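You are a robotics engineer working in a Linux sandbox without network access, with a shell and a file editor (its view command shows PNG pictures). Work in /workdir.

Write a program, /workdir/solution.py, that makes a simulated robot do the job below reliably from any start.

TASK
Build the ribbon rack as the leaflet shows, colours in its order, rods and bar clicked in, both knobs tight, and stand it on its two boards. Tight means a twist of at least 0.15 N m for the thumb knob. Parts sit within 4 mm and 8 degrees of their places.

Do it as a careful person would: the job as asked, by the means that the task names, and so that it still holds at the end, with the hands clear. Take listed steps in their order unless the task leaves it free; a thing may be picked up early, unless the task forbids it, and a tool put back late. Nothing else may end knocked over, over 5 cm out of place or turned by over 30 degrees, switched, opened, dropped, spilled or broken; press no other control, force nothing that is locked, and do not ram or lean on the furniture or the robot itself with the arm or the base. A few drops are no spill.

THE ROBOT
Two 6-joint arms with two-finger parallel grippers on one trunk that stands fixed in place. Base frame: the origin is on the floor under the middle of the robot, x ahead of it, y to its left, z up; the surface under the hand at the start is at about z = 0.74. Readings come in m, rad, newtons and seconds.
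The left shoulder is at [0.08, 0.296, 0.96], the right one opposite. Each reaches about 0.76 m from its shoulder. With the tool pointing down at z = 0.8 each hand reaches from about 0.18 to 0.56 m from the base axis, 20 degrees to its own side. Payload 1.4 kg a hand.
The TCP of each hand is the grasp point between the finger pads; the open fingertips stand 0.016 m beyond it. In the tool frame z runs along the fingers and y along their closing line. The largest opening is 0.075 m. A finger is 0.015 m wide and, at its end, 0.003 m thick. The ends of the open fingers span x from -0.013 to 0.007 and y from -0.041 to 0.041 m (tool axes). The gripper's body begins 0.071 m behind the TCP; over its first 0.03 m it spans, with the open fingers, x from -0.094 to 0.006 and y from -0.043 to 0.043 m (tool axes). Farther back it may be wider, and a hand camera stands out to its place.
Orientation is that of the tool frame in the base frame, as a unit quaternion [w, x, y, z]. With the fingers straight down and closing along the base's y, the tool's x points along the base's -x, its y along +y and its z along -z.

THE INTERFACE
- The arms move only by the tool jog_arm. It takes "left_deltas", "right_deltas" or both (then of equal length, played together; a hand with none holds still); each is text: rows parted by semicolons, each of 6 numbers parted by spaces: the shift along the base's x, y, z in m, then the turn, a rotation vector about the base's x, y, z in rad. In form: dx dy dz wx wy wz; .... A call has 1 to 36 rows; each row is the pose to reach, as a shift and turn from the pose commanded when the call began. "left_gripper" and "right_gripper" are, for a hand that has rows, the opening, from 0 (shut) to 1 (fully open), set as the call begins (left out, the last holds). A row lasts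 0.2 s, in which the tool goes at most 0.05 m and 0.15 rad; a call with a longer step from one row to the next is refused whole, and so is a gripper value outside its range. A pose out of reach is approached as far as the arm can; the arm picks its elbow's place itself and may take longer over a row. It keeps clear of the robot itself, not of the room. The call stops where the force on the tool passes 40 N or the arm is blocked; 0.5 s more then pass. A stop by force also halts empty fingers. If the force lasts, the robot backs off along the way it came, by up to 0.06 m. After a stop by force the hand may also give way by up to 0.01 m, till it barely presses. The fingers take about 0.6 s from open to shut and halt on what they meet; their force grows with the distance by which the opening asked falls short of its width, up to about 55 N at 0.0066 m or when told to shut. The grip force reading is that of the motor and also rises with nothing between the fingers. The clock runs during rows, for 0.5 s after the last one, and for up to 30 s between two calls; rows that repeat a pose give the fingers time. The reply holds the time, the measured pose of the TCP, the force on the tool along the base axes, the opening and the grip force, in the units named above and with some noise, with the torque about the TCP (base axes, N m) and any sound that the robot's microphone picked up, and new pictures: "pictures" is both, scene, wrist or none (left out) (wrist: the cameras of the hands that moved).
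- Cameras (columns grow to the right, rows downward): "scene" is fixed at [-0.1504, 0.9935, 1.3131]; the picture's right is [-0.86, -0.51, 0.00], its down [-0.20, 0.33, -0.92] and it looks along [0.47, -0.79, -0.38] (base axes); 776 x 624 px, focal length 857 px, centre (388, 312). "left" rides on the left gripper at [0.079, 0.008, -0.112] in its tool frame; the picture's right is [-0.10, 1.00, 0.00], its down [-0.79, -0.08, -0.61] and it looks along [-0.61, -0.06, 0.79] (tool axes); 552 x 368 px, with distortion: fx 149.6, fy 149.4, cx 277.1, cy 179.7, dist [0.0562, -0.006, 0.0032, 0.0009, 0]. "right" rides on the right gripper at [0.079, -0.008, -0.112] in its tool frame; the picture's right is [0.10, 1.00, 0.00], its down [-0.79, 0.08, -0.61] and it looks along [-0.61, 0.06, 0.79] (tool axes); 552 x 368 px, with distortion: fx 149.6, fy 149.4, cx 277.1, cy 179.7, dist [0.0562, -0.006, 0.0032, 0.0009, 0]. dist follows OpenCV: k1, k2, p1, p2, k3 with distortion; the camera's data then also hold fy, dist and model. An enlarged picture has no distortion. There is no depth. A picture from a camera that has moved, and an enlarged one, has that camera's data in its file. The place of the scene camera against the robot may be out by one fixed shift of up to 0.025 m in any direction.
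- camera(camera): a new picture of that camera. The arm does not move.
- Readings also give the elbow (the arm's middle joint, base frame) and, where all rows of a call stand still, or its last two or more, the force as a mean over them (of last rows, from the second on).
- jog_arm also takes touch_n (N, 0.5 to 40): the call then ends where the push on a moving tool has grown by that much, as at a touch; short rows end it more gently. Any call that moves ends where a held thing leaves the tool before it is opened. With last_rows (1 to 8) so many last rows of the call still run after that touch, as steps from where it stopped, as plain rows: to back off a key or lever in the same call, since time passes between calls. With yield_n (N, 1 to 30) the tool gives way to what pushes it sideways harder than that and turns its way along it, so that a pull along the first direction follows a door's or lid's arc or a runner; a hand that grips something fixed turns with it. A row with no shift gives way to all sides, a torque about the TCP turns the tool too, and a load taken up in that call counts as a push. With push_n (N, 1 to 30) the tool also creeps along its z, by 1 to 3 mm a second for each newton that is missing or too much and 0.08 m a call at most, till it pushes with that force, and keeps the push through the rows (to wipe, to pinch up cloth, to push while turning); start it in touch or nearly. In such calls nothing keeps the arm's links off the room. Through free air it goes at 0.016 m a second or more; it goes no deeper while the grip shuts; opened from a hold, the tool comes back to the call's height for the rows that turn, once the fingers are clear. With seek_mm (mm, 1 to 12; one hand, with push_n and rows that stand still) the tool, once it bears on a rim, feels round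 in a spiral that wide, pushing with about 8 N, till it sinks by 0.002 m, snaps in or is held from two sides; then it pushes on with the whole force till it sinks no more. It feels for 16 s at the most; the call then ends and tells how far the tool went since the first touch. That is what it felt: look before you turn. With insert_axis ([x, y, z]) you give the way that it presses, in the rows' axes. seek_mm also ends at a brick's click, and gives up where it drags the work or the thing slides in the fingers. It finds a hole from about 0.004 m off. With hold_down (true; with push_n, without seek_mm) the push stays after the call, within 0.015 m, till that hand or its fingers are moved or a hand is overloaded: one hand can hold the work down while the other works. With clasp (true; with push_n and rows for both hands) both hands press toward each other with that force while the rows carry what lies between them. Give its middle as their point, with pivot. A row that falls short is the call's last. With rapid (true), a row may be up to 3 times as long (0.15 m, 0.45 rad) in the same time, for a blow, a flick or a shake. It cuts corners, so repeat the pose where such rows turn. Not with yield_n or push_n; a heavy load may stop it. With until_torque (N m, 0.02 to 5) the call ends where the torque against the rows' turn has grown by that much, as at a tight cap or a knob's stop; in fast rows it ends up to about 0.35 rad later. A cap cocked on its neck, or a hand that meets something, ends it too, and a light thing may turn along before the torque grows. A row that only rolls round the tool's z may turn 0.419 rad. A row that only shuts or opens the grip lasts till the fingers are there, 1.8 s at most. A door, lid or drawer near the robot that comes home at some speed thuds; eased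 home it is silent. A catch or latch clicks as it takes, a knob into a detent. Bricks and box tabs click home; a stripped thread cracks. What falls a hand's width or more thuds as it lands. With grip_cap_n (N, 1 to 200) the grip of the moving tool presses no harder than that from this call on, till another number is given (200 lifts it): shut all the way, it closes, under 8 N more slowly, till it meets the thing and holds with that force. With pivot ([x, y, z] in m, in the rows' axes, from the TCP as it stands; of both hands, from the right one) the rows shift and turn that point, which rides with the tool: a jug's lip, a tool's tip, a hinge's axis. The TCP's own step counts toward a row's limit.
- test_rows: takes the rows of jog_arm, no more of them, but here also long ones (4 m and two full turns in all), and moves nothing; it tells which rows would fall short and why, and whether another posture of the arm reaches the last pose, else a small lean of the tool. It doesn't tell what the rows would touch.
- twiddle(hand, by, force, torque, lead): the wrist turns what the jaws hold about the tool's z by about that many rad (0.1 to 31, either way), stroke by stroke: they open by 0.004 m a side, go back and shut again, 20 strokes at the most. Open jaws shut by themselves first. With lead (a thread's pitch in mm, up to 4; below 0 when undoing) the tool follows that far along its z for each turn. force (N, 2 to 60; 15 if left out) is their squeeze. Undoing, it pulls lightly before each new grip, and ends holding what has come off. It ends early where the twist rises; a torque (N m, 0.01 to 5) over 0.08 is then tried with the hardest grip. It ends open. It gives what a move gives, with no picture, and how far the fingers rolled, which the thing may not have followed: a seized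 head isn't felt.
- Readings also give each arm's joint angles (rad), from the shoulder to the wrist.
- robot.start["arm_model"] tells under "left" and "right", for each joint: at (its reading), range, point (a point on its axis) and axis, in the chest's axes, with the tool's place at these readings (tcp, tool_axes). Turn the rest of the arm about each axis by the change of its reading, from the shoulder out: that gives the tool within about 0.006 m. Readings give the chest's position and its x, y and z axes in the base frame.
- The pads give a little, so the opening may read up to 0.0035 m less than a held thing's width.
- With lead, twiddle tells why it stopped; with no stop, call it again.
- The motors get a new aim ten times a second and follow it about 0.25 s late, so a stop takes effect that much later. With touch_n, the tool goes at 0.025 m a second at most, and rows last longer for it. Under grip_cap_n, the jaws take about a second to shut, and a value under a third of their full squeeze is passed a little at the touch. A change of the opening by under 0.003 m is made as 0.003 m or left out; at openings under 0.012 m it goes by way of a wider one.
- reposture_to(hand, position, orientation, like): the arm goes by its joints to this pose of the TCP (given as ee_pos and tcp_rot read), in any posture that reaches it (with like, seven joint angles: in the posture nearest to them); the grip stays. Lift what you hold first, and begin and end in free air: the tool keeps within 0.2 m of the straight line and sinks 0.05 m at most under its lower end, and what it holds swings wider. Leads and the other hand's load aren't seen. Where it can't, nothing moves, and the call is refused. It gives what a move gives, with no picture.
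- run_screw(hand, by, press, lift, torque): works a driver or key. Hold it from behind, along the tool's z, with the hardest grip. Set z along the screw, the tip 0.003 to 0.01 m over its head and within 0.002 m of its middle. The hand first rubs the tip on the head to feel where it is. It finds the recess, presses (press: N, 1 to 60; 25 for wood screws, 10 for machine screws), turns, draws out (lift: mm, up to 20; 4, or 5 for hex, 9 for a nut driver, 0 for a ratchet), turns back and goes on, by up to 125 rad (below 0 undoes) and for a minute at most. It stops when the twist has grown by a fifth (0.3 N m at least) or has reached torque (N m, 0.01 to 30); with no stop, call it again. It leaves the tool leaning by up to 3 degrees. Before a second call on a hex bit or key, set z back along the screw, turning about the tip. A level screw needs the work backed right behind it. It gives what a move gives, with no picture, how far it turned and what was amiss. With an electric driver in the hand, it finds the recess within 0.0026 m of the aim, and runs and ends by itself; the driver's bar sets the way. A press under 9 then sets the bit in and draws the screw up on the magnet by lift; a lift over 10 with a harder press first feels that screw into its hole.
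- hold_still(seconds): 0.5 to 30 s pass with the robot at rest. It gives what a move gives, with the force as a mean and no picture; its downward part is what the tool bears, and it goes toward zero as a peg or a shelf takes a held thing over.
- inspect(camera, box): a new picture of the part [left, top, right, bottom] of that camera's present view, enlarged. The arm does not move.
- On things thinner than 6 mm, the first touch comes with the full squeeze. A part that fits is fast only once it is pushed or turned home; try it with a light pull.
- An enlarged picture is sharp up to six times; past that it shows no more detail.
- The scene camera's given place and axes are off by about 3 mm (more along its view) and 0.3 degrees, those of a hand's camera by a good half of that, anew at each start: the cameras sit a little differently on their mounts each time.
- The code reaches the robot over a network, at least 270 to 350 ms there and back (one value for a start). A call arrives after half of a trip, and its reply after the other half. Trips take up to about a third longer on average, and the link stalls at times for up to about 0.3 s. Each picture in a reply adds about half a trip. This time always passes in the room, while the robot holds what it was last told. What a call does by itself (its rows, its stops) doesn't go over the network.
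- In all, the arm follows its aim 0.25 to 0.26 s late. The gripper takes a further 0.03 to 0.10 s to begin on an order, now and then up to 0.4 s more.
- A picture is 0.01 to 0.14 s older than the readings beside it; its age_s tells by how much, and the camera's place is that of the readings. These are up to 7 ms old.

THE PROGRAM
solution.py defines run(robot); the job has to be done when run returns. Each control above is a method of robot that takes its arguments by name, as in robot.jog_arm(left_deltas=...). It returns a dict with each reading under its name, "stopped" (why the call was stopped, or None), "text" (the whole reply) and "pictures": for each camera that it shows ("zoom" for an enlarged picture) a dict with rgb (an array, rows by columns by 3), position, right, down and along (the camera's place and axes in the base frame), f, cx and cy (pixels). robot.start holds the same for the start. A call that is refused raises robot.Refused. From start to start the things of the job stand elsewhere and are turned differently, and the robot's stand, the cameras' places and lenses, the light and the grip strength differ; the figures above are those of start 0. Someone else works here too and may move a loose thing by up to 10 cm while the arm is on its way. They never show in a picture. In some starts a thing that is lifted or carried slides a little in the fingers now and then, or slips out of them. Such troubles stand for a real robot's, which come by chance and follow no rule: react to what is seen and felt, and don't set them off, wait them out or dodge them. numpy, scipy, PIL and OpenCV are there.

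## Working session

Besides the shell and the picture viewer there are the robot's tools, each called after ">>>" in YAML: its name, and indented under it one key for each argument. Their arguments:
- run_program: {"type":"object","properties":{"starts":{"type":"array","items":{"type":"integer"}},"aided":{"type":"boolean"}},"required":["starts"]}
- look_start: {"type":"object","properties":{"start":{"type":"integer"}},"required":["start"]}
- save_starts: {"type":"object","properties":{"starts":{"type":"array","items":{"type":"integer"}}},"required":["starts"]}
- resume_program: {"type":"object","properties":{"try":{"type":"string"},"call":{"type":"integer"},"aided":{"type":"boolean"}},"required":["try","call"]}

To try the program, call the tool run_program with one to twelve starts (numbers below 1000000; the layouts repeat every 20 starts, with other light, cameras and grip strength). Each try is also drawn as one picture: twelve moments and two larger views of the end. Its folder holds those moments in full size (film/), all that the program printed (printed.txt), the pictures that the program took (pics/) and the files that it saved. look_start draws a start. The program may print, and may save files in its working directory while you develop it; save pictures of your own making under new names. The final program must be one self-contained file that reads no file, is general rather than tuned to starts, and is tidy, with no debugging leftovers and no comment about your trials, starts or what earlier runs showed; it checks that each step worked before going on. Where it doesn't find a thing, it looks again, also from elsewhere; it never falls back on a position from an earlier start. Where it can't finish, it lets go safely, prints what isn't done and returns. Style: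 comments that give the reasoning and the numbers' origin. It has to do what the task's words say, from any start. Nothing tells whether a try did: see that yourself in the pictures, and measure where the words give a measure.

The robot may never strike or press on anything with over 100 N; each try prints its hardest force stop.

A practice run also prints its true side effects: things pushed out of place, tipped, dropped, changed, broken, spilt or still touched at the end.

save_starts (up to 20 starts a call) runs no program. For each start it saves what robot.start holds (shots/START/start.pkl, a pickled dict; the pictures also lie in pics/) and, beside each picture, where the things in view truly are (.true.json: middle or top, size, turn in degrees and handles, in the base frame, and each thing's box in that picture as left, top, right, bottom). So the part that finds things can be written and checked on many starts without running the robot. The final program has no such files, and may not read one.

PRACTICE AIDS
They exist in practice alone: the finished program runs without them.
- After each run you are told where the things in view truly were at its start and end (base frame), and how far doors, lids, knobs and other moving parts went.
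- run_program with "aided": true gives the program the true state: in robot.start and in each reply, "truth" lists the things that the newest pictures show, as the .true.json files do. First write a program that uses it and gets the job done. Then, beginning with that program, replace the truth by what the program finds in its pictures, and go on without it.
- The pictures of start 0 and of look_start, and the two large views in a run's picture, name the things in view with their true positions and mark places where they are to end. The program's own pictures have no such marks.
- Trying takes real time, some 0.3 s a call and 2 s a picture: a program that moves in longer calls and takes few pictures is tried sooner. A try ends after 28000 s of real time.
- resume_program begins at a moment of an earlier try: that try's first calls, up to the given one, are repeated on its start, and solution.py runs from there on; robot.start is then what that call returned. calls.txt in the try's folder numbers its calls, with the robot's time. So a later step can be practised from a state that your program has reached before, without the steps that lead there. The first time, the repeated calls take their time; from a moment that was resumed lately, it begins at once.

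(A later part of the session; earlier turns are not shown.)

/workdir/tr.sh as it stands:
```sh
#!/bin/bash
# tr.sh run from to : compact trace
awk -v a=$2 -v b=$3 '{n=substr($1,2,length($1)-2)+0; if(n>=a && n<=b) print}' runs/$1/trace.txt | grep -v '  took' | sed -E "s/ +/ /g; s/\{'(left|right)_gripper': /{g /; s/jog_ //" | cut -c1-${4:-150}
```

>>> run_program:
  starts: [3,6,8,10,12,15,17,19]

```text
start 3: the program ran to its end; ended at 476 s after 219 calls; force stops 0; side effects: none; picture: runs/040_start3/film.png
truly, at the start (base frame, m): rack end board middle [0.451, 0.091, 0.747], turned 31.0 degrees; closing board middle [0.361, -0.098, 0.751], turned -90.0 degrees; ribbon roll middle [0.361, 0.251, 0.753], turned -87.0 degrees; ribbon roll middle [0.52, 0.344, 0.755], turned -87.0 degrees; ribbon roll middle [0.274, 0.33, 0.756], turned -87.0 degrees; ribbon roll middle [0.443, 0.255, 0.757], turned -87.0 degrees; ribbon roll middle [0.356, 0.335, 0.757], turned -87.0 degrees; ribbon roll middle [0.279, 0.246, 0.756], turned -87.0 degrees; ribbon roll middle [0.438, 0.339, 0.755], turned -87.0 degrees; ribbon roll middle [0.524, 0.26, 0.753], turned -87.0 degrees; reel rod middle [0.506, -0.135, 0.81], turned -90.0 degrees; thumb knob middle [0.331, -0.195, 0.751], turned 126.0 degrees; reel rod middle [0.506, -0.19, 0.81], turned -90.0 degrees; thumb knob middle [0.457, -0.189, 0.751], turned -172.0 degrees; guide bar middle [0.507, -0.08, 0.804], turned -90.0 degrees; reel tray middle [0.399, 0.295, 0.745], turned -87.0 degrees
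truly, at the end (base frame, m): rack end board middle [0.277, 0.016, 0.753], turned -45.0 degrees; closing board middle [0.36, -0.101, 0.751], turned -89.0 degrees; ribbon roll middle [0.361, 0.251, 0.753], turned -87.0 degrees; ribbon roll middle [0.52, 0.344, 0.755], turned -87.0 degrees; ribbon roll middle [0.274, 0.33, 0.756], turned -87.0 degrees; ribbon roll middle [0.443, 0.255, 0.757], turned -87.0 degrees; ribbon roll middle [0.356, 0.335, 0.757], turned -87.0 degrees; ribbon roll middle [0.279, 0.246, 0.756], turned -87.0 degrees; ribbon roll middle [0.438, 0.339, 0.755], turned -87.0 degrees; ribbon roll middle [0.524, 0.26, 0.753], turned -87.0 degrees; reel rod middle [0.507, -0.136, 0.81], turned -89.0 degrees; thumb knob middle [0.332, -0.198, 0.751], turned 127.0 degrees; reel rod middle [0.507, -0.191, 0.81], turned -89.0 degrees; thumb knob middle [0.458, -0.191, 0.751], turned -171.0 degrees; guide bar middle [0.6, 0.045, 0.746], turned -179.0 degrees; reel tray middle [0.399, 0.295, 0.745], turned -87.0 degrees
While clicking the guide bar into the bar hole: the guide bar did not find its hole.
While clicking the guide bar into the bar hole: the teal board is not where it was.
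While clicking the guide bar into the bar hole: the teal board is not where it was.
While clicking the guide bar into the bar hole: there is no room for the hand at the guide bar.
Giving up, as the guide bar is nowhere to be seen. Not done: clicking the guide bar into the bar hole; clicking the rod into the middle hole; clicking the rod into the far hole; putting on the purple roll; putting on the red roll; putting on the blue roll; putting on the orange roll; putting on the pink roll; putting on the yellow roll; putting on the black roll; putting on the green roll; putting on the closing board; screwing a knob onto the far rod; screwing a knob onto the middle rod; standing the rack up.
calls 219 pics 123 cpu 71

start 6: the program ran to its end; ended at 308 s after 143 calls; force stops 0; side effects: none; picture: runs/040_start6/film.png
truly, at the start (base frame, m): rack end board middle [0.327, -0.006, 0.747], turned -139.0 degrees; closing board middle [0.288, -0.175, 0.751], turned -90.0 degrees; ribbon roll middle [0.303, 0.181, 0.753], turned -85.0 degrees; ribbon roll middle [0.458, 0.28, 0.755], turned -85.0 degrees; ribbon roll middle [0.213, 0.257, 0.756], turned -85.0 degrees; ribbon roll middle [0.384, 0.189, 0.757], turned -85.0 degrees; ribbon roll middle [0.295, 0.265, 0.757], turned -85.0 degrees; ribbon roll middle [0.221, 0.173, 0.756], turned -85.0 degrees; ribbon roll middle [0.376, 0.272, 0.755], turned -85.0 degrees; ribbon roll middle [0.466, 0.196, 0.753], turned -85.0 degrees; reel rod middle [0.434, -0.212, 0.81], turned -90.0 degrees; thumb knob middle [0.361, -0.25, 0.751], turned 59.0 degrees; reel rod middle [0.434, -0.267, 0.81], turned -90.0 degrees; thumb knob middle [0.256, -0.36, 0.747], turned -178.0 degrees; guide bar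 middle [0.434, -0.157, 0.804], turned -90.0 degrees; reel tray middle [0.34, 0.227, 0.745], turned -85.0 degrees
truly, at the end (base frame, m): rack end board middle [0.326, -0.013, 0.747], turned -88.0 degrees; closing board middle [0.288, -0.175, 0.751], turned -90.0 degrees; ribbon roll middle [0.303, 0.181, 0.753], turned -85.0 degrees; ribbon roll middle [0.458, 0.28, 0.755], turned -85.0 degrees; ribbon roll middle [0.213, 0.257, 0.756], turned -85.0 degrees; ribbon roll middle [0.384, 0.189, 0.757], turned -85.0 degrees; ribbon roll middle [0.295, 0.265, 0.757], turned -85.0 degrees; ribbon roll middle [0.221, 0.173, 0.756], turned -85.0 degrees; ribbon roll middle [0.376, 0.272, 0.755], turned -85.0 degrees; ribbon roll middle [0.466, 0.196, 0.753], turned -85.0 degrees; reel rod middle [0.434, -0.212, 0.81], turned -90.0 degrees; thumb knob middle [0.361, -0.25, 0.751], turned 59.0 degrees; reel rod middle [0.434, -0.267, 0.81], turned -90.0 degrees; thumb knob middle [0.256, -0.36, 0.747], turned -178.0 degrees; guide bar middle [0.176, 0.069, 0.745], turned 155.0 degrees; thumb nut middle [0.457, 0.563, 0.75], turned -90.0 degrees
While clicking the guide bar into the bar hole: the guide bar lies oddly in the fingers.
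While clicking the guide bar into the bar hole: the guide bar did not find its hole.
While clicking the guide bar into the bar hole: the guide bar lies oddly in the fingers.
Giving up, as the guide bar is nowhere to be seen. Not done: clicking the guide bar into the bar hole; clicking the rod into the middle hole; clicking the rod into the far hole; putting on the purple roll; putting on the red roll; putting on the blue roll; putting on the orange roll; putting on the pink roll; putting on the yellow roll; putting on the black roll; putting on the green roll; putting on the closing board; screwing a knob onto the far rod; screwing a knob onto the middle rod; standing the rack up.
calls 143 pics 72 cpu 29

start 8: the program ran to its end; ended at 1950 s after 791 calls; force stops 0; side effects: none; picture: runs/040_start8/film.png
truly, at the start (base frame, m): rack end board middle [0.405, 0.016, 0.747], turned -105.0 degrees; closing board middle [0.38, -0.126, 0.751], turned -99.0 degrees; ribbon roll middle [0.351, 0.193, 0.753], turned -94.0 degrees; ribbon roll middle [0.521, 0.264, 0.755], turned -94.0 degrees; ribbon roll middle [0.276, 0.283, 0.756], turned -94.0 degrees; ribbon roll middle [0.433, 0.186, 0.757], turned -94.0 degrees; ribbon roll middle [0.358, 0.276, 0.757], turned -94.0 degrees; ribbon roll middle [0.269, 0.199, 0.756], turned -94.0 degrees; ribbon roll middle [0.439, 0.27, 0.755], turned -94.0 degrees; ribbon roll middle [0.515, 0.18, 0.753], turned -94.0 degrees; reel rod middle [0.518, -0.186, 0.81], turned -99.0 degrees; thumb knob middle [0.406, -0.242, 0.751], turned 146.0 degrees; reel rod middle [0.509, -0.241, 0.81], turned -99.0 degrees; thumb knob middle [0.281, -0.351, 0.747], turned -138.0 degrees; guide bar middle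 [0.527, -0.132, 0.804], turned -99.0 degrees; reel tray middle [0.395, 0.231, 0.745], turned -94.0 degrees
truly, at the end (base frame, m): rack end board middle [0.325, 0.081, 0.769], turned 89.0 degrees; closing board middle [0.324, -0.025, 0.769], turned 93.0 degrees; ribbon roll middle [0.308, 0.065, 0.771], turned 179.0 degrees; ribbon roll middle [0.308, 0.045, 0.771], turned 179.0 degrees; ribbon roll middle [0.308, 0.022, 0.771], turned 0.0 degrees; ribbon roll middle [0.307, -0.003, 0.771], turned 179.0 degrees; ribbon roll middle [0.375, 0.06, 0.771], turned 179.0 degrees; ribbon roll middle [0.374, 0.035, 0.771], turned 179.0 degrees; ribbon roll middle [0.374, 0.012, 0.771], turned 179.0 degrees; ribbon roll middle [0.374, -0.008, 0.771], turned 179.0 degrees; reel rod middle [0.374, 0.02, 0.772], turned -1.0 degrees; thumb knob middle [0.307, -0.04, 0.771], turned -176.0 degrees; reel rod middle [0.308, 0.021, 0.772], turned 0.0 degrees; thumb knob middle [0.373, -0.041, 0.771], turned 0.0 degrees; guide bar middle [0.256, 0.028, 0.772], turned -1.0 degrees; reel tray middle [0.395, 0.232, 0.745], turned -94.0 degrees
While clicking the guide bar into the bar hole: the guide bar did not find its hole.
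While screwing a knob onto the far rod: the teal board is not where it was.
The rack is built and stands on its boards.
calls 791 pics 307 cpu 63

start 10: the program ran to its end; ended at 1845 s after 749 calls; force stops 0; side effects: none; picture: runs/040_start10/film.png
truly, at the start (base frame, m): rack end board middle [0.296, -0.036, 0.747], turned -49.0 degrees; closing board middle [0.308, -0.187, 0.751], turned -90.0 degrees; ribbon roll middle [0.314, 0.119, 0.753], turned -87.0 degrees; ribbon roll middle [0.474, 0.21, 0.755], turned -87.0 degrees; ribbon roll middle [0.228, 0.199, 0.756], turned -87.0 degrees; ribbon roll middle [0.396, 0.123, 0.757], turned -87.0 degrees; ribbon roll middle [0.31, 0.203, 0.757], turned -87.0 degrees; ribbon roll middle [0.232, 0.115, 0.756], turned -87.0 degrees; ribbon roll middle [0.392, 0.207, 0.755], turned -87.0 degrees; ribbon roll middle [0.478, 0.126, 0.753], turned -87.0 degrees; reel rod middle [0.454, -0.225, 0.81], turned -90.0 degrees; thumb knob middle [0.238, -0.28, 0.751], turned -61.0 degrees; reel rod middle [0.454, -0.28, 0.81], turned -90.0 degrees; thumb knob middle [0.36, -0.405, 0.747], turned -65.0 degrees; guide bar middle [0.454, -0.17, 0.804], turned -90.0 degrees; reel tray middle [0.353, 0.163, 0.745], turned -87.0 degrees
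truly, at the end (base frame, m): rack end board middle [0.324, 0.041, 0.769], turned 9.0 degrees; closing board middle [0.323, -0.065, 0.769], turned 178.0 degrees; ribbon roll middle [0.308, 0.025, 0.772], turned 0.0 degrees; ribbon roll middle [0.308, 0.005, 0.772], turned -180.0 degrees; ribbon roll middle [0.308, -0.018, 0.772], turned -180.0 degrees; ribbon roll middle [0.308, -0.043, 0.772], turned -180.0 degrees; ribbon roll middle [0.374, 0.021, 0.772], turned 0.0 degrees; ribbon roll middle [0.374, -0.004, 0.772], turned 0.0 degrees; ribbon roll middle [0.374, -0.027, 0.772], turned -180.0 degrees; ribbon roll middle [0.374, -0.047, 0.772], turned -180.0 degrees; reel rod middle [0.308, -0.019, 0.772], turned 0.0 degrees; thumb knob middle [0.308, -0.079, 0.772], turned 0.0 degrees; reel rod middle [0.374, -0.018, 0.772], turned 0.0 degrees; thumb knob middle [0.374, -0.079, 0.772], turned 0.0 degrees; guide bar middle [0.256, -0.012, 0.772], turned 0.0 degrees; thumb nut middle [0.457, 0.513, 0.75], turned -90.0 degrees
While clicking the guide bar into the bar hole: the guide bar lies oddly in the fingers.
While clicking the guide bar into the bar hole: the guide bar did not find its hole.
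While clicking the guide bar into the bar hole: the guide bar did not click in.
While putting on the green roll: the green roll is not where it was.
The rack is built and stands on its boards.
calls 749 pics 313 cpu 69

start 12: the program ran to its end; ended at 316 s after 139 calls; force stops 0; side effects: none; picture: runs/040_start12/film.png
truly, at the start (base frame, m): rack end board middle [0.38, -0.046, 0.747], turned 108.0 degrees; closing board middle [0.351, -0.218, 0.751], turned -94.0 degrees; ribbon roll middle [0.344, 0.117, 0.753], turned -92.0 degrees; ribbon roll middle [0.511, 0.194, 0.755], turned -92.0 degrees; ribbon roll middle [0.265, 0.204, 0.756], turned -92.0 degrees; ribbon roll middle [0.426, 0.113, 0.757], turned -92.0 degrees; ribbon roll middle [0.347, 0.201, 0.757], turned -92.0 degrees; ribbon roll middle [0.262, 0.12, 0.756], turned -92.0 degrees; ribbon roll middle [0.429, 0.197, 0.755], turned -92.0 degrees; ribbon roll middle [0.508, 0.11, 0.753], turned -92.0 degrees; reel rod middle [0.495, -0.265, 0.81], turned -94.0 degrees; thumb knob middle [0.543, -0.44, 0.747], turned 160.0 degrees; reel rod middle [0.491, -0.32, 0.81], turned -94.0 degrees; thumb knob middle [0.412, -0.464, 0.747], turned -131.0 degrees; guide bar middle [0.498, -0.21, 0.804], turned -94.0 degrees; reel tray middle [0.387, 0.157, 0.745], turned -92.0 degrees
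truly, at the end (base frame, m): rack end board middle [0.345, -0.338, 0.758], turned -150.0 degrees; closing board middle [0.351, -0.218, 0.751], turned -94.0 degrees; ribbon roll middle [0.344, 0.117, 0.753], turned -92.0 degrees; ribbon roll middle [0.511, 0.194, 0.755], turned -92.0 degrees; ribbon roll middle [0.265, 0.204, 0.756], turned -92.0 degrees; ribbon roll middle [0.426, 0.113, 0.757], turned -92.0 degrees; ribbon roll middle [0.347, 0.201, 0.757], turned -92.0 degrees; ribbon roll middle [0.262, 0.12, 0.756], turned -92.0 degrees; ribbon roll middle [0.429, 0.197, 0.755], turned -92.0 degrees; ribbon roll middle [0.508, 0.11, 0.753], turned -92.0 degrees; reel rod middle [0.495, -0.265, 0.81], turned -94.0 degrees; thumb knob middle [0.543, -0.44, 0.747], turned 160.0 degrees; reel rod middle [0.491, -0.32, 0.81], turned -94.0 degrees; thumb knob middle [0.412, -0.464, 0.747], turned -131.0 degrees; guide bar middle [0.314, -0.274, 0.806], turned -60.0 degrees; rod tray middle [0.383, -0.258, 0.749], turned -94.0 degrees
While clicking the guide bar into the bar hole: the guide bar did not find its hole.
While clicking the guide bar into the bar hole: the teal board is not where it was.
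Giving up, as the teal board is nowhere to be seen. Not done: clicking the guide bar into the bar hole; clicking the rod into the middle hole; clicking the rod into the far hole; putting on the purple roll; putting on the red roll; putting on the blue roll; putting on the orange roll; putting on the pink roll; putting on the yellow roll; putting on the black roll; putting on the green roll; putting on the closing board; screwing a knob onto the far rod; screwing a knob onto the middle rod; standing the rack up.
calls 139 pics 77 cpu 28

start 15: the program ran to its end; ended at 2172 s after 892 calls; force stops 0; side effects: none; picture: runs/040_start15/film.png
truly, at the start (base frame, m): rack end board middle [0.404, -0.039, 0.747], turned 79.0 degrees; closing board middle [0.348, -0.168, 0.751], turned -88.0 degrees; ribbon roll middle [0.356, 0.222, 0.753], turned -83.0 degrees; ribbon roll middle [0.508, 0.326, 0.755], turned -83.0 degrees; ribbon roll middle [0.264, 0.296, 0.756], turned -83.0 degrees; ribbon roll middle [0.437, 0.233, 0.757], turned -83.0 degrees; ribbon roll middle [0.345, 0.306, 0.757], turned -83.0 degrees; ribbon roll middle [0.274, 0.212, 0.756], turned -83.0 degrees; ribbon roll middle [0.427, 0.316, 0.755], turned -83.0 degrees; ribbon roll middle [0.518, 0.243, 0.753], turned -83.0 degrees; reel rod middle [0.495, -0.199, 0.81], turned -88.0 degrees; thumb knob middle [0.321, -0.24, 0.751], turned -129.0 degrees; reel rod middle [0.497, -0.254, 0.81], turned -88.0 degrees; thumb knob middle [0.358, -0.369, 0.747], turned 111.0 degrees; guide bar middle [0.493, -0.144, 0.804], turned -88.0 degrees; reel tray middle [0.391, 0.269, 0.745], turned -83.0 degrees
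truly, at the end (base frame, m): rack end board middle [0.33, 0.068, 0.769], turned 61.0 degrees; closing board middle [0.332, -0.038, 0.769], turned 178.0 degrees; ribbon roll middle [0.314, 0.051, 0.771], turned -180.0 degrees; ribbon roll middle [0.314, 0.031, 0.771], turned -180.0 degrees; ribbon roll middle [0.314, 0.008, 0.771], turned 0.0 degrees; ribbon roll middle [0.315, -0.017, 0.771], turned -180.0 degrees; ribbon roll middle [0.38, 0.048, 0.771], turned -180.0 degrees; ribbon roll middle [0.38, 0.023, 0.771], turned 0.0 degrees; ribbon roll middle [0.381, 0.0, 0.771], turned -180.0 degrees; ribbon roll middle [0.381, -0.02, 0.771], turned -180.0 degrees; reel rod middle [0.381, 0.008, 0.772], turned 0.0 degrees; thumb knob middle [0.315, -0.053, 0.772], turned -180.0 degrees; reel rod middle [0.315, 0.008, 0.772], turned 0.0 degrees; thumb knob middle [0.381, -0.053, 0.772], turned -180.0 degrees; guide bar middle [0.263, 0.014, 0.772], turned 0.0 degrees; reel tray middle [0.391, 0.269, 0.745], turned -83.0 degrees
While clicking the guide bar into the bar hole: the guide bar did not find its hole.
While clicking the guide bar into the bar hole: the guide bar did not click in.
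While clicking the guide bar into the bar hole: the guide bar lies oddly in the fingers.
While clicking the rod into the far hole: the rod did not click in.
While screwing a knob onto the far rod: the knob is not where it was.
The rack is built and stands on its boards.
calls 892 pics 358 cpu 77

start 17: the program ran to its end; ended at 2030 s after 825 calls; force stops 0; side effects: none; picture: runs/040_start17/film.png
truly, at the start (base frame, m): rack end board middle [0.42, 0.005, 0.747], turned -1.0 degrees; closing board middle [0.361, -0.218, 0.751], turned -90.0 degrees; ribbon roll middle [0.361, 0.175, 0.753], turned -87.0 degrees; ribbon roll middle [0.52, 0.267, 0.755], turned -87.0 degrees; ribbon roll middle [0.275, 0.255, 0.756], turned -87.0 degrees; ribbon roll middle [0.442, 0.18, 0.757], turned -87.0 degrees; ribbon roll middle [0.356, 0.259, 0.757], turned -87.0 degrees; ribbon roll middle [0.279, 0.171, 0.756], turned -87.0 degrees; ribbon roll middle [0.438, 0.263, 0.755], turned -87.0 degrees; ribbon roll middle [0.524, 0.184, 0.753], turned -87.0 degrees; reel rod middle [0.507, -0.255, 0.81], turned -90.0 degrees; thumb knob middle [0.489, -0.392, 0.747], turned -138.0 degrees; reel rod middle [0.507, -0.31, 0.81], turned -90.0 degrees; thumb knob middle [0.314, -0.276, 0.751], turned -29.0 degrees; guide bar middle [0.507, -0.2, 0.804], turned -90.0 degrees; rod tray middle [0.395, -0.255, 0.749], turned -90.0 degrees
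truly, at the end (base frame, m): rack end board middle [0.306, 0.068, 0.769], turned 6.0 degrees; closing board middle [0.308, -0.038, 0.77], turned 179.0 degrees; ribbon roll middle [0.291, 0.051, 0.772], turned -179.0 degrees; ribbon roll middle [0.291, 0.031, 0.772], turned -179.0 degrees; ribbon roll middle [0.291, 0.008, 0.772], turned -179.0 degrees; ribbon roll middle [0.292, -0.017, 0.772], turned -179.0 degrees; ribbon roll middle [0.357, 0.049, 0.772], turned -179.0 degrees; ribbon roll middle [0.357, 0.024, 0.772], turned -179.0 degrees; ribbon roll middle [0.358, 0.001, 0.772], turned -179.0 degrees; ribbon roll middle [0.358, -0.019, 0.772], turned -179.0 degrees; reel rod middle [0.291, 0.008, 0.772], turned 1.0 degrees; thumb knob middle [0.293, -0.053, 0.772], turned 1.0 degrees; reel rod middle [0.357, 0.009, 0.773], turned 1.0 degrees; thumb knob middle [0.359, -0.052, 0.773], turned 1.0 degrees; guide bar middle [0.239, 0.013, 0.772], turned 1.0 degrees; rod tray middle [0.395, -0.255, 0.749], turned -90.0 degrees
While clicking the guide bar into the bar hole: the guide bar did not find its hole.
While clicking the rod into the far hole: the rod did not find its hole.
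While putting on the purple roll: the purple roll is not where it was.
While putting on the blue roll: the blue roll is not where it was.
The rack is built and stands on its boards.
calls 825 pics 334 cpu 67

start 19: the program ran to its end; ended at 2041 s after 838 calls; force stops 0; side effects: none; picture: runs/040_start19/film.png
truly, at the start (base frame, m): rack end board middle [0.391, -0.009, 0.747], turned 35.0 degrees; closing board middle [0.312, -0.179, 0.751], turned -93.0 degrees; ribbon roll middle [0.306, 0.17, 0.753], turned -91.0 degrees; ribbon roll middle [0.472, 0.25, 0.755], turned -91.0 degrees; ribbon roll middle [0.226, 0.256, 0.756], turned -91.0 degrees; ribbon roll middle [0.388, 0.168, 0.757], turned -91.0 degrees; ribbon roll middle [0.308, 0.254, 0.757], turned -91.0 degrees; ribbon roll middle [0.224, 0.172, 0.756], turned -91.0 degrees; ribbon roll middle [0.39, 0.252, 0.755], turned -91.0 degrees; ribbon roll middle [0.47, 0.166, 0.753], turned -91.0 degrees; reel rod middle [0.456, -0.224, 0.81], turned -93.0 degrees; thumb knob middle [0.237, -0.412, 0.747], turned -69.0 degrees; reel rod middle [0.453, -0.279, 0.81], turned -93.0 degrees; thumb knob middle [0.316, -0.369, 0.747], turned 11.0 degrees; guide bar middle [0.459, -0.169, 0.804], turned -93.0 degrees; reel tray middle [0.348, 0.211, 0.745], turned -91.0 degrees
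truly, at the end (base frame, m): rack end board middle [0.323, 0.054, 0.769], turned 88.0 degrees; closing board middle [0.322, -0.052, 0.769], turned 96.0 degrees; ribbon roll middle [0.307, 0.039, 0.771], turned 73.0 degrees; ribbon roll middle [0.306, 0.019, 0.771], turned 178.0 degrees; ribbon roll middle [0.306, -0.004, 0.771], turned 180.0 degrees; ribbon roll middle [0.305, -0.029, 0.771], turned 178.0 degrees; ribbon roll middle [0.373, 0.033, 0.771], turned 0.0 degrees; ribbon roll middle [0.372, 0.008, 0.771], turned -1.0 degrees; ribbon roll middle [0.371, -0.015, 0.771], turned 178.0 degrees; ribbon roll middle [0.371, -0.035, 0.771], turned 178.0 degrees; reel rod middle [0.372, -0.006, 0.772], turned -1.0 degrees; thumb knob middle [0.304, -0.066, 0.771], turned -2.0 degrees; reel rod middle [0.306, -0.005, 0.772], turned -1.0 degrees; thumb knob middle [0.37, -0.067, 0.771], turned -2.0 degrees; guide bar middle [0.254, 0.003, 0.772], turned 178.0 degrees; thumb nut middle [0.457, 0.513, 0.75], turned -90.0 degrees
While clicking the guide bar into the bar hole: the guide bar did not find its hole.
While clicking the guide bar into the bar hole: the guide bar did not find its hole.
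While clicking the guide bar into the bar hole: the guide bar did not find its hole.
The rack is built and stands on its boards.
calls 838 pics 347 cpu 86
```

```bash
cd /workdir; for s in 3 6 12; do echo "=== $s"; n=$(grep -m1 "INJECT" runs/040_start$s/trace.txt | sed -E 's/^\[([0-9]+)\].*/\1/'); grep "INJECT\|MISHAP\|] feel\|match guide bar\|] proud\|choose\|] find" runs/040_start$s/trace.txt | awk -v a=$n '{n=substr($1,2,length($1)-2)+0; if(n>=a-3) print}' | sed -E "s/ +/ /g" | cut -c1-130 | head -48; done
```

```text
=== 3
[86] match guide bar q 0.96 n 75 s 0.5 mm [ 0. 0.1 -0. ] deg [ 0.1 0. -0. ] f 305
[88] INJECT b guide bar 13.000000000000002
[89] feel guide bar [0. 0.] [0.48 0.76] [2.15 2.66 6.01]
[91] match guide bar q 0.46 n 81 s 2.4 mm [ 1.5 1.1 -0.9] deg [ 0.4 0.2 -0. ] f 785
[92] feel guide bar [0. 0.] [1.34 1.82] [-0.25 0.79 6.35]
[93] match guide bar q 0.77 n 75 s 4.0 mm [ 0.1 -2.1 -2.6] deg [-1. 0.1 -0. ] f 422
[95] match guide bar q 0.61 n 67 s 1.5 mm [ 0.2 0.9 -0.1] deg [ 1.4 0. -0. ] f 785
[96] feel guide bar [0. 0.] [1.25 2.14] [-0.44 -0.35 3.92]
[98] match guide bar q 0.56 n 75 s 5.7 mm [-0.2 -0.3 0. ] deg [0.4 2. 0. ] f 785
[99] feel guide bar [1.2 0. ] [1.07 2. ] [ 0.48 -0.9 3.57]
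[101] match guide bar q 0.58 n 72 s 1.2 mm [ 0.7 -0. -0.2] deg [-0.1 -0.5 0. ] f 785
[102] feel guide bar [-0.97 0.71] [0.78 1.64] [-0.53 0.46 3.97]
[104] match guide bar q 0.69 n 75 s 5.7 mm [-0.3 0.6 -0.1] deg [1.1 3.2 0. ] f 785
[105] feel guide bar [ 0.37 -1.14] [0.96 1.54] [ 0.05 -0.89 3.84]
[107] match guide bar q 0.67 n 70 s 5.1 mm [-0.7 0. -0.2] deg [1. 3.3 0. ] f 777
[108] feel guide bar [0.37 1.14] [0.83 1.64] [ 0.02 -0.32 3.87]
[110] match guide bar q 0.53 n 69 s 4.8 mm [-0.1 0.6 -1.3] deg [0.9 3.3 0. ] f 777
[111] feel guide bar [-0.97 -0.71] [0.69 1.05] [-0.85 0. 3.85]
[113] match guide bar q 0.61 n 57 s 2.7 mm [0.3 1.9 1.4] deg [ 1.8 0. -0. ] f 777
[114] feel guide bar [2.4 0. ] [0.74 1.34] [1.14 0.29 5.05]
[116] match guide bar q 0.69 n 72 s 4.3 mm [ 0.3 1.4 -1.5] deg [0.5 1.2 0. ] f 777
[117] feel guide bar [-1.94 1.41] [0.23 1.45] [-1.16 1.32 3.61]
[119] match guide bar q 0.70 n 68 s 4.1 mm [-0.1 -0.6 0.4] deg [ 0.3 1.5 -0.1] f 775
[120] feel guide bar [ 0.74 -2.28] [0.55 1.42] [ 0.76 -0.81 3.93]
[122] match guide bar q 0.68 n 69 s 2.1 mm [-1.3 -0.2 -0.7] deg [-0.8 0.3 -0. ] f 770
[123] feel guide bar [0.74 2.28] [0.56 2.01] [-0.26 1.22 3.34]
[125] match guide bar q 0.75 n 62 s 1.9 mm [ 0.4 0.6 -1. ] deg [ 0.3 -0.2 -0. ] f 775
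[126] feel guide bar [-1.94 -1.41] [0.16 1.59] [-1.64 -0.2 2.55]
[128] match guide bar q 0.75 n 61 s 0.7 mm [ 0.2 0. -0.3] deg [-0.2 -0. 0. ] f 770
[130] MISHAP the guide bar did not find its hole
[131] match guide bar q 0.61 n 89 s 2.1 mm [-0.3 1. -1. ] deg [ 0.5 -2.1 0.1] f 428
[133] match guide bar q 0.57 n 100 s 1.4 mm [-0.3 0.3 0. ] deg [-1.7 -1. 0. ] f 428
[134] match guide bar q 0.83 n 83 s 2.5 mm [-4.7 7.3 -9. ] deg [ 1.5 0.9 -0. ] f 391
[140] MISHAP the teal board is not where it was
[140] find teal board
[153] match guide bar q 0.68 n 105 s 1.9 mm [-1.4 -0.1 -0.5] deg [-0. 0.8 0. ] f 462
[155] match guide bar q 0.74 n 105 s 1.9 mm [0.3 1.3 0.8] deg [ 0.9 -0.2 0. ] f 460
[162] MISHAP the teal board is not where it was
[167] find teal board
[173] find guide bar
[175] match guide bar q 0.56 n 125 s 0.8 mm [2.6 5.3 2. ] deg [-0. -0.2 2.5] f 411
[175] match guide bar q 0.63 n 121 s 0.8 mm [17. 6.2 -1.9] deg [0. 0.2 0.5] f 411
[175] match guide bar q 0.56 n 118 s 2.4 mm [-0.1 3.1 6.3] deg [-0. -0.4 0.8] f 411
[175] match guide bar q 0.64 n 126 s 2.2 mm [13.9 3.7 5.8] deg [-0. -0.2 0.4] f 411
[175] match guide bar q 0.68 n 111 s 1.2 mm [ 9. 6.5 -2.6] deg [-0. 0.7 3.7] f 411
[175] match guide bar q 0.64 n 118 s 1.9 mm [13.9 3.8 5.1] deg [-0. -0.1 0.4] f 411
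[175] match guide bar q 0.59 n 122 s 1.4 mm [14.7 5.1 3.5] deg [-0. -0.1 0.7] f 411
[175] match guide bar q 0.60 n 130 s 2.2 mm [-2.8 4.8 5.6] deg [-0. 0.6 1.1] f 411
=== 6
[21] match guide bar q 0.31 n 30 s 3.2 mm [ 0.8 1.6 -0.1] deg [-1. 0.3 0.1] f 899
[22] match guide bar q 0.79 n 135 s 0.5 mm [ 0.4 -0. -0.2] deg [-0.2 0.2 0. ] f 907
[24] choose teal board 5.70 left [322. -7. 760.] yaw -48 pitch 0
[42] choose guide bar 6.77 right [ 426. -154. 824.] yaw -15 pitch 22
[45] match guide bar q 0.68 n 182 s 0.7 mm [ 0.1 -0.1 -0.4] deg [0.1 0.1 0.1] f 672
[48] match guide bar q 0.83 n 188 s 1.5 mm [ 0.4 -0.2 -0.6] deg [ 0.1 0.1 -0. ] f 492
[53] match guide bar q 0.50 n 127 s 2.6 mm [-1.8 -1.6 -1. ] deg [-1.1 2.6 0.1] f 467
[54] match guide bar q 0.59 n 100 s 1.9 mm [-3.3 -4.8 -6. ] deg [-8.7 6.1 -0. ] f 422
[54] MISHAP the guide bar lies oddly in the fingers
[55] match guide bar q 0.61 n 121 s 3.5 mm [-1.1 -0.4 -2.4] deg [-2.3 3.1 0. ] f 467
[57] match guide bar q 0.60 n 109 s 1.9 mm [ 0.8 -0.5 0.1] deg [-1.1 -1.5 0. ] f 463
[61] match guide bar q 0.60 n 55 s 1.0 mm [ 0.2 0.1 -0.4] deg [-0.4 0. 0. ] f 570
[63] match guide bar q 0.61 n 88 s 2.9 mm [ 0. -0.4 0.2] deg [ 0.2 -0.4 -0.1] f 365
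[64] match guide bar q 0.81 n 56 s 1.5 mm [ 0.3 -0.1 -0.5] deg [-0.3 0.1 0.1] f 566
[66] match guide bar q 0.62 n 92 s 1.5 mm [ 0.1 -0. -0.1] deg [-0.1 -0.1 0. ] f 363
[68] feel guide bar [0. 0.] [0.5 0.75] [-0.13 0.68 6.42]
[70] match guide bar q 0.73 n 70 s 1.1 mm [-0. 0.3 0.5] deg [ 0.3 0. -0. ] f 785
[71] feel guide bar [0. 0.] [0.45 1.02] [-0.21 -0.08 6.48]
[72] match guide bar q 0.57 n 100 s 1.9 mm [ 0.1 -0.6 0.9] deg [-1.8 -0.1 0.1] f 460
[73] match guide bar q 0.61 n 99 s 0.6 mm [ 0.1 0.3 -2.4] deg [-3.4 0.7 -0. ] f 416
[75] match guide bar q 0.75 n 89 s 3.2 mm [-0.9 -1.6 1.4] deg [-0.3 0.8 0.1] f 792
[76] feel guide bar [0. 0.] [0.36 0.99] [-0.15 -0.73 6.52]
[78] match guide bar q 0.71 n 92 s 2.4 mm [ 1.1 -0.7 0.2] deg [-0.2 -0.7 -0. ] f 777
[79] feel guide bar [1.2 0. ] [0.3 0.7] [ 1.39 -1.3 6.85]
[81] match guide bar q 0.58 n 93 s 1.6 mm [-0.6 0.1 0.6] deg [0.5 0.1 0. ] f 777
[82] feel guide bar [-0.97 0.71] [0.38 0.18] [0.08 0.59 6.69]
[84] match guide bar q 0.72 n 90 s 1.2 mm [ 0.7 -0.6 0.4] deg [ 0.1 -0.2 0. ] f 785
[85] feel guide bar [ 0.37 -1.14] [0.8 0.13] [ 0.8 -1.06 6.72]
[87] match guide bar q 0.70 n 102 s 0.7 mm [-0.3 0.2 0.1] deg [ 0.1 -0.1 0. ] f 777
[88] feel guide bar [0.37 1.14] [0.97 0.16] [-0.06 0.03 6.71]
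[90] match guide bar q 0.53 n 78 s 1.7 mm [-0.5 -1. 0. ] deg [-0. 0.4 0.1] f 777
[91] feel guide bar [-0.97 -0.71] [ 0.8 -0.28] [-0.87 -0.07 6.55]
[93] match guide bar q 0.75 n 82 s 2.7 mm [-0.6 -0.1 0.7] deg [0.7 1. 0.1] f 777
[94] feel guide bar [2.4 0. ] [ 0.84 -0.02] [ 0.76 -0.86 6.61]
[96] match guide bar q 0.65 n 88 s 2.2 mm [-1.4 0. -0.2] deg [0.7 0.1 0. ] f 777
[97] feel guide bar [-1.94 1.41] [ 0.18 -0.37] [-1.95 0.97 6.04]
[99] match guide bar q 0.72 n 93 s 2.9 mm [ 1.4 -0.1 0.6] deg [0.6 0.5 0. ] f 786
[100] feel guide bar [ 0.74 -2.28] [ 0.18 -0.54] [-0.02 -0.31 6.53]
[102] match guide bar q 0.68 n 82 s 3.1 mm [-1.6 -0.2 -0.9] deg [-0.8 -0. 0.1] f 777
[103] feel guide bar [0.74 2.28] [-0.13 0.25] [-0.68 0.34 5.5 ]
[105] match guide bar q 0.78 n 82 s 1.2 mm [ 0.3 -0.8 -0.2] deg [-0.4 -0.1 -0. ] f 785
[106] feel guide bar [-1.94 -1.41] [-0.69 -0.53] [-0.82 -0.62 5.79]
[108] match guide bar q 0.64 n 84 s 2.4 mm [0. 0.1 0.7] deg [ 0. -0.8 -0. ] f 777
[110] MISHAP the guide bar did not find its hole
[111] match guide bar q 0.55 n 112 s 2.6 mm [ 0.2 2.4 -0.9] deg [-0.3 1.3 -0. ] f 456
[112] match guide bar q 0.53 n 144 s 2.5 mm [ 0.3 2.7 -5.7] deg [21.8 -4.2 0.3] f 416
[112] MISHAP the guide bar lies oddly in the fingers
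[117] find guide bar
=== 12
[67] match guide bar q 0.91 n 42 s 0.8 mm [ 0.2 0.2 -0.1] deg [ 0. 0.1 -0. ] f 572
[70] match guide bar q 0.83 n 93 s 1.0 mm [-0.1 -0.1 0. ] deg [ 0.1 -0.1 0. ] f 364
[70] INJECT b guide bar 13.000000000000002
[71] feel guide bar [0. 0.] [0.49 0.75] [ 0.14 0.54 16.47]
[73] match guide bar q 0.66 n 66 s 6.8 mm [ 0.6 1.2 -2.3] deg [-0.3 -2.1 -0. ] f 754
[74] feel guide bar [0. 0.] [0.55 0.97] [1.24 2.08 5.98]
[75] match guide bar q 0.55 n 84 s 0.9 mm [ 0.1 -0.5 0.1] deg [-0.2 -0.8 -0. ] f 439
[76] match guide bar q 0.59 n 84 s 3.8 mm [ 2.8 7.2 -10.8] deg [-23.4 16.1 0. ] f 402
[78] MISHAP the guide bar did not find its hole
[79] match guide bar q 0.59 n 84 s 1.8 mm [-0.1 -1.1 -0.5] deg [-1.2 -0.3 0. ] f 439
[80] match guide bar q 0.62 n 106 s 2.8 mm [-0.3 0.4 -1.8] deg [-23.5 15.4 0.1] f 402
[82] match guide bar q 0.63 n 79 s 3.7 mm [ 0. 0.9 -0.4] deg [-3.6 -3.5 0. ] f 442
[88] MISHAP the teal board is not where it was
[88] find teal board
```

```bash
cd /workdir && grep -n "def rod_shape" -A22 src/c_shapes.py; grep -n "^TENON\|^SPAN\|^PIN\|^STUD\|^SOCKET\|^BOARD_\|TENON," src/c_shapes.py; grep -n "def grips" -A45 src/g_plan.py; cat w/pic.py
```

```text
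117:def rod_shape(paint, radius, tip):
118-    chamfer = 1.2 * MM
119-    return [drum(4 * MM, chamfer - TENON, 0, paint, (True, False)),
120-            drum(radius, 0, SPAN - chamfer, paint),
121-            ring(radius - chamfer, SPAN, paint, True),
122-            drum(3 * MM, SPAN, SPAN + tip - chamfer, "metal", (False, False)),
123-            drum(3 * MM - chamfer, SPAN + tip - chamfer / 2, SPAN + tip, "metal", (False, True))]
124-
125-
126-def roll_shape(colour):
127-    height = ROLL_HEIGHTS[colour]
128-    # Each face is a coloured ring between a cream hub and a cream rim.
129-    faces = [ring(radius, z, colour, inside, face=face) for radius, inside in ((11 * MM, False), (24 * MM, True))
130-             for z, face in ((height, 1), (0, -1))]
131-    return [drum(25.2 * MM, 2 * MM, height - 2 * MM, colour, (False, False))] + faces
132-
133-
134-def tray_shape(length):
135-    """Only the rim matters. Origin in the middle, x along the tray."""
136-    corners = np.array([[1, -1], [1, 1], [-1, 1], [-1, -1]]) * [length / 2, TRAY_WIDTH / 2]
137-    shape = Prism(corners, 0, TRAY_RIM, "metal")
138-    shape.skin = shape.rim[::3] + TRAY_RIM * UP
139-    return [shape]
10:BOARD_WIDTH, BOARD_LENGTH, BOARD_THICK = 58 * MM, 172 * MM, 14 * MM
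13:TENON, SPAN, STUD, PIN = 12 * MM, 92 * MM, 25 * MM, 12 * MM
119:    return [drum(4 * MM, chamfer - TENON, 0, paint, (True, False)),
97:def grips(part):
98-    """Ways to take a part from above, in its own axes: the hand's pose and a mark against it. A leaning hand reaches
99-    farther, an upright one nearer."""
100-    def at(along, height, yaw, pitch):
101-        # The fingertips' lowest corner stays about 4 mm above what the part lies on.
102-        return pinch(np.array([0, along, height + 4.5 * abs(np.sin(pitch * DEG))]) * MM, yaw, pitch)
103-
104-    if part.handle in ("board", "lid"):
105-        under = pose((part.handle == "lid") * (BOARD_THICK + SPAN) * UP)
106-        return [(under @ at(along, 12.5, yaw, pitch), abs(along) / 60 + abs(pitch - 10) / 60)
107-                for along in (0, -20, 20, -40, 40) for yaw in (np.pi / 2, -np.pi / 2)
108-                for pitch in (-10, 0, 10, 20, 30, 38)]
109-    if part.handle == "stud":
110-        # The jaws close along the rack, which keeps it level. The closing board leaves them only the stud's tip.
111-        under = pose(HOLES["middle"] + (BOARD_THICK + SPAN) * UP)
112-        return [(under @ at(0, height, yaw, pitch), height / 20 + abs(pitch - 10) / 60)
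113-                for height in (12.5, 25.5) for yaw in (0, np.pi) for pitch in (0, 10, 20)]
114-    if part.on_side:
115-        # The fingertips have to lean back, or the hand would end level when it has turned the part upright. The other
116-        # grips serve to lay it down in a better way first. On a rod the fingertips go as near to the floor as they may.
117-        level = pose(axes=turn(yaw_of(-part.pose[2, :2]) * UP) @ turn([0, -np.pi / 2, 0]))
118-        spots = (58 * MM, 76 * MM, 40 * MM) if part.kind == "rod" else (part.skin[:, 2].mean(),)
119-        lift = max(0, 11.8 * MM - part.skin[:, 0].max())
120-        return [(level @ pinch(np.array([along, 0, lift]), yaw, pitch), abs(pitch + 28) / 100)
121-                for along in spots for yaw in (0, np.pi) for pitch in (-34, -28, -22, -16, 0, 15, 28)]
122-    height, pitches, best = {"rod": (58, (12, 22, 32), 22), "roll": (12.5, (-18, -8, 0, 8, 18, 28), 12),
123-                             "knob": (12.5, (-15, 0, 12, 24), 0)}[part.kind]
124-    return [(frame @ at(0, height, 0, pitch), abs(pitch - best) / 40) for frame in spun(pose()) for pitch in pitches]
125-
126-
127-def girth(part):
128-    """A part's width between the fingers, and the opening to come and go with."""
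129-    width = {"board": BOARD_WIDTH, "rod": 11.5 * MM, "roll": 2 * ROLL_RADIUS, "knob": 2 * KNOB_RADIUS,
130-             "stud": 6 * MM, "lid": BOARD_WIDTH, "edge": BOARD_THICK}[part.handle]
131-    return width, min(OPENING, width + 16 * MM)
132-
133-
134-def stroke(arm, knob):
135-    """Poses of a hand on a knob, 0.1 rad apart, for the longest turn to the right that the arm can make. An upright
136-    hand feels the twist best; one that leans a little reaches some 35 mm farther."""
137-    point, runs = knob.position + 13.5 * MM * UP, []
138-    for pitch in (0, 6):
139-        hands = [pinch(point, yaw_of(point - arm.points[0]) - step / 10, pitch) for step in range(-18, 19)]
140-        runs += [list(run) for reachable, run in groupby(hands, lambda hand: arm.leeway(hand) > 0.15) if reachable]
141-    return max(runs, key=len, default=[])
142-
# pic.py cols run:n ... -> w/m.png (raw picture of call n from the log; with 'v' suffix the overlay)
import sys,pickle,cv2,numpy as np
logs={}; tiles=[]
for a in sys.argv[2:]:
    r,n=a.split(':')
    if n.endswith('v'): im=cv2.imread(f'/workdir/runs/{r}/v{int(n[:-1]):03d}.jpg')
    else:
        if r not in logs: logs[r]=pickle.load(open(f'/workdir/runs/{r}/log.pkl','rb'))
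        im=cv2.imdecode(np.frombuffer(list(logs[r][int(n)][2]['pictures'].values())[0]['rgb'],np.uint8),1)[...,::-1].copy()
    im=cv2.resize(im,(552,368)); cv2.putText(im,a,(2,14),0,.5,(0,255,255)); tiles.append(im)
k=int(sys.argv[1]); tiles+=[tiles[0]*0]*(-len(tiles)%k)
cv2.imwrite('/workdir/w/m.png',np.vstack([np.hstack(tiles[i:i+k]) for i in range(0,len(tiles),k)]))
```

```bash
cd /workdir && grep -c INJECT runs/040_start6/trace.txt; ./tr.sh 040_start6 46 57 170; python w/pic.py 3 040_start6:48v 040_start6:53v 040_start6:54v 040_start6:53 040_start6:54 040_start6:57v 040_start6:64v 040_start6:66v 040_start6:70v 040_start6:75v 040_start6:111v 040_start6:112v
```

```text
0
[46] ~ r 14r [-0.9 -2.9 -0.4] 0.2° -> [ 430.9 -148.4 900.3] F [-1. 0. -0.] w 27.6 t85 
[47] ~ r 16r [ 0.8 -0.3 -69.2] 0.0° {'touch_n': 6} -> [ 431.8 -149.7 832. ] F [-0. 0. -1.] w 27.6 t91 
[48] match rod q 1.00 n 21 s 1.1 mm [-1.4 -0.1 -0.4] deg [ 0.1 -0.1 -0. ] f 492
[48] match rod q 0.86 n 148 s 1.2 mm [-0.8 0.9 0.8] deg [-0.2 0. -0.1] f 492
[48] match guide bar q 0.83 n 188 s 1.5 mm [ 0.4 -0.2 -0.6] deg [ 0.1 0.1 -0. ] f 492
[49] ~ r 14r [-1.4 1.2 -0.4] 0.2° {'touch_n': 6} -> [ 430. -148. 832.2] F [ 0. 0. -0.] w 27.6 t96 
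[50] ~ r 1r [0. 0. 0.] 0.0° {g 0.0} -> [ 430.1 -148.2 832.2] F [ 0. 0. -1.] w 9.6 t97 
[51] ~ r 7r [-0.2 -0.1 25.3] 0.1° -> [ 428.2 -149.1 853.5] F [ 1. 0. -0.] w 9.6 t99 
[52] ~ r 30r [-177.4 145.9 -2.6] 74.7° -> [253.4 -2.9 855.1] F [-1. -0. 0.] w 9.6 t106 
[53] match guide bar q 0.50 n 127 s 2.6 mm [-1.8 -1.6 -1. ] deg [-1.1 2.6 0.1] f 467
[54] match guide bar q 0.59 n 100 s 1.9 mm [-3.3 -4.8 -6. ] deg [-8.7 6.1 -0. ] f 422
[54] MISHAP the guide bar lies oddly in the fingers
[55] match guide bar q 0.61 n 121 s 3.5 mm [-1.1 -0.4 -2.4] deg [-2.3 3.1 0. ] f 467
[56] ~ r 22r [-0.5 -3.1 2.1] 15.5° -> [251.3 -6.4 856.2] F [ 0. 0. -0.] w 9.6 t113 
[57] match guide bar q 0.60 n 109 s 1.9 mm [ 0.8 -0.5 0.1] deg [-1.1 -1.5 0. ] f 463
```

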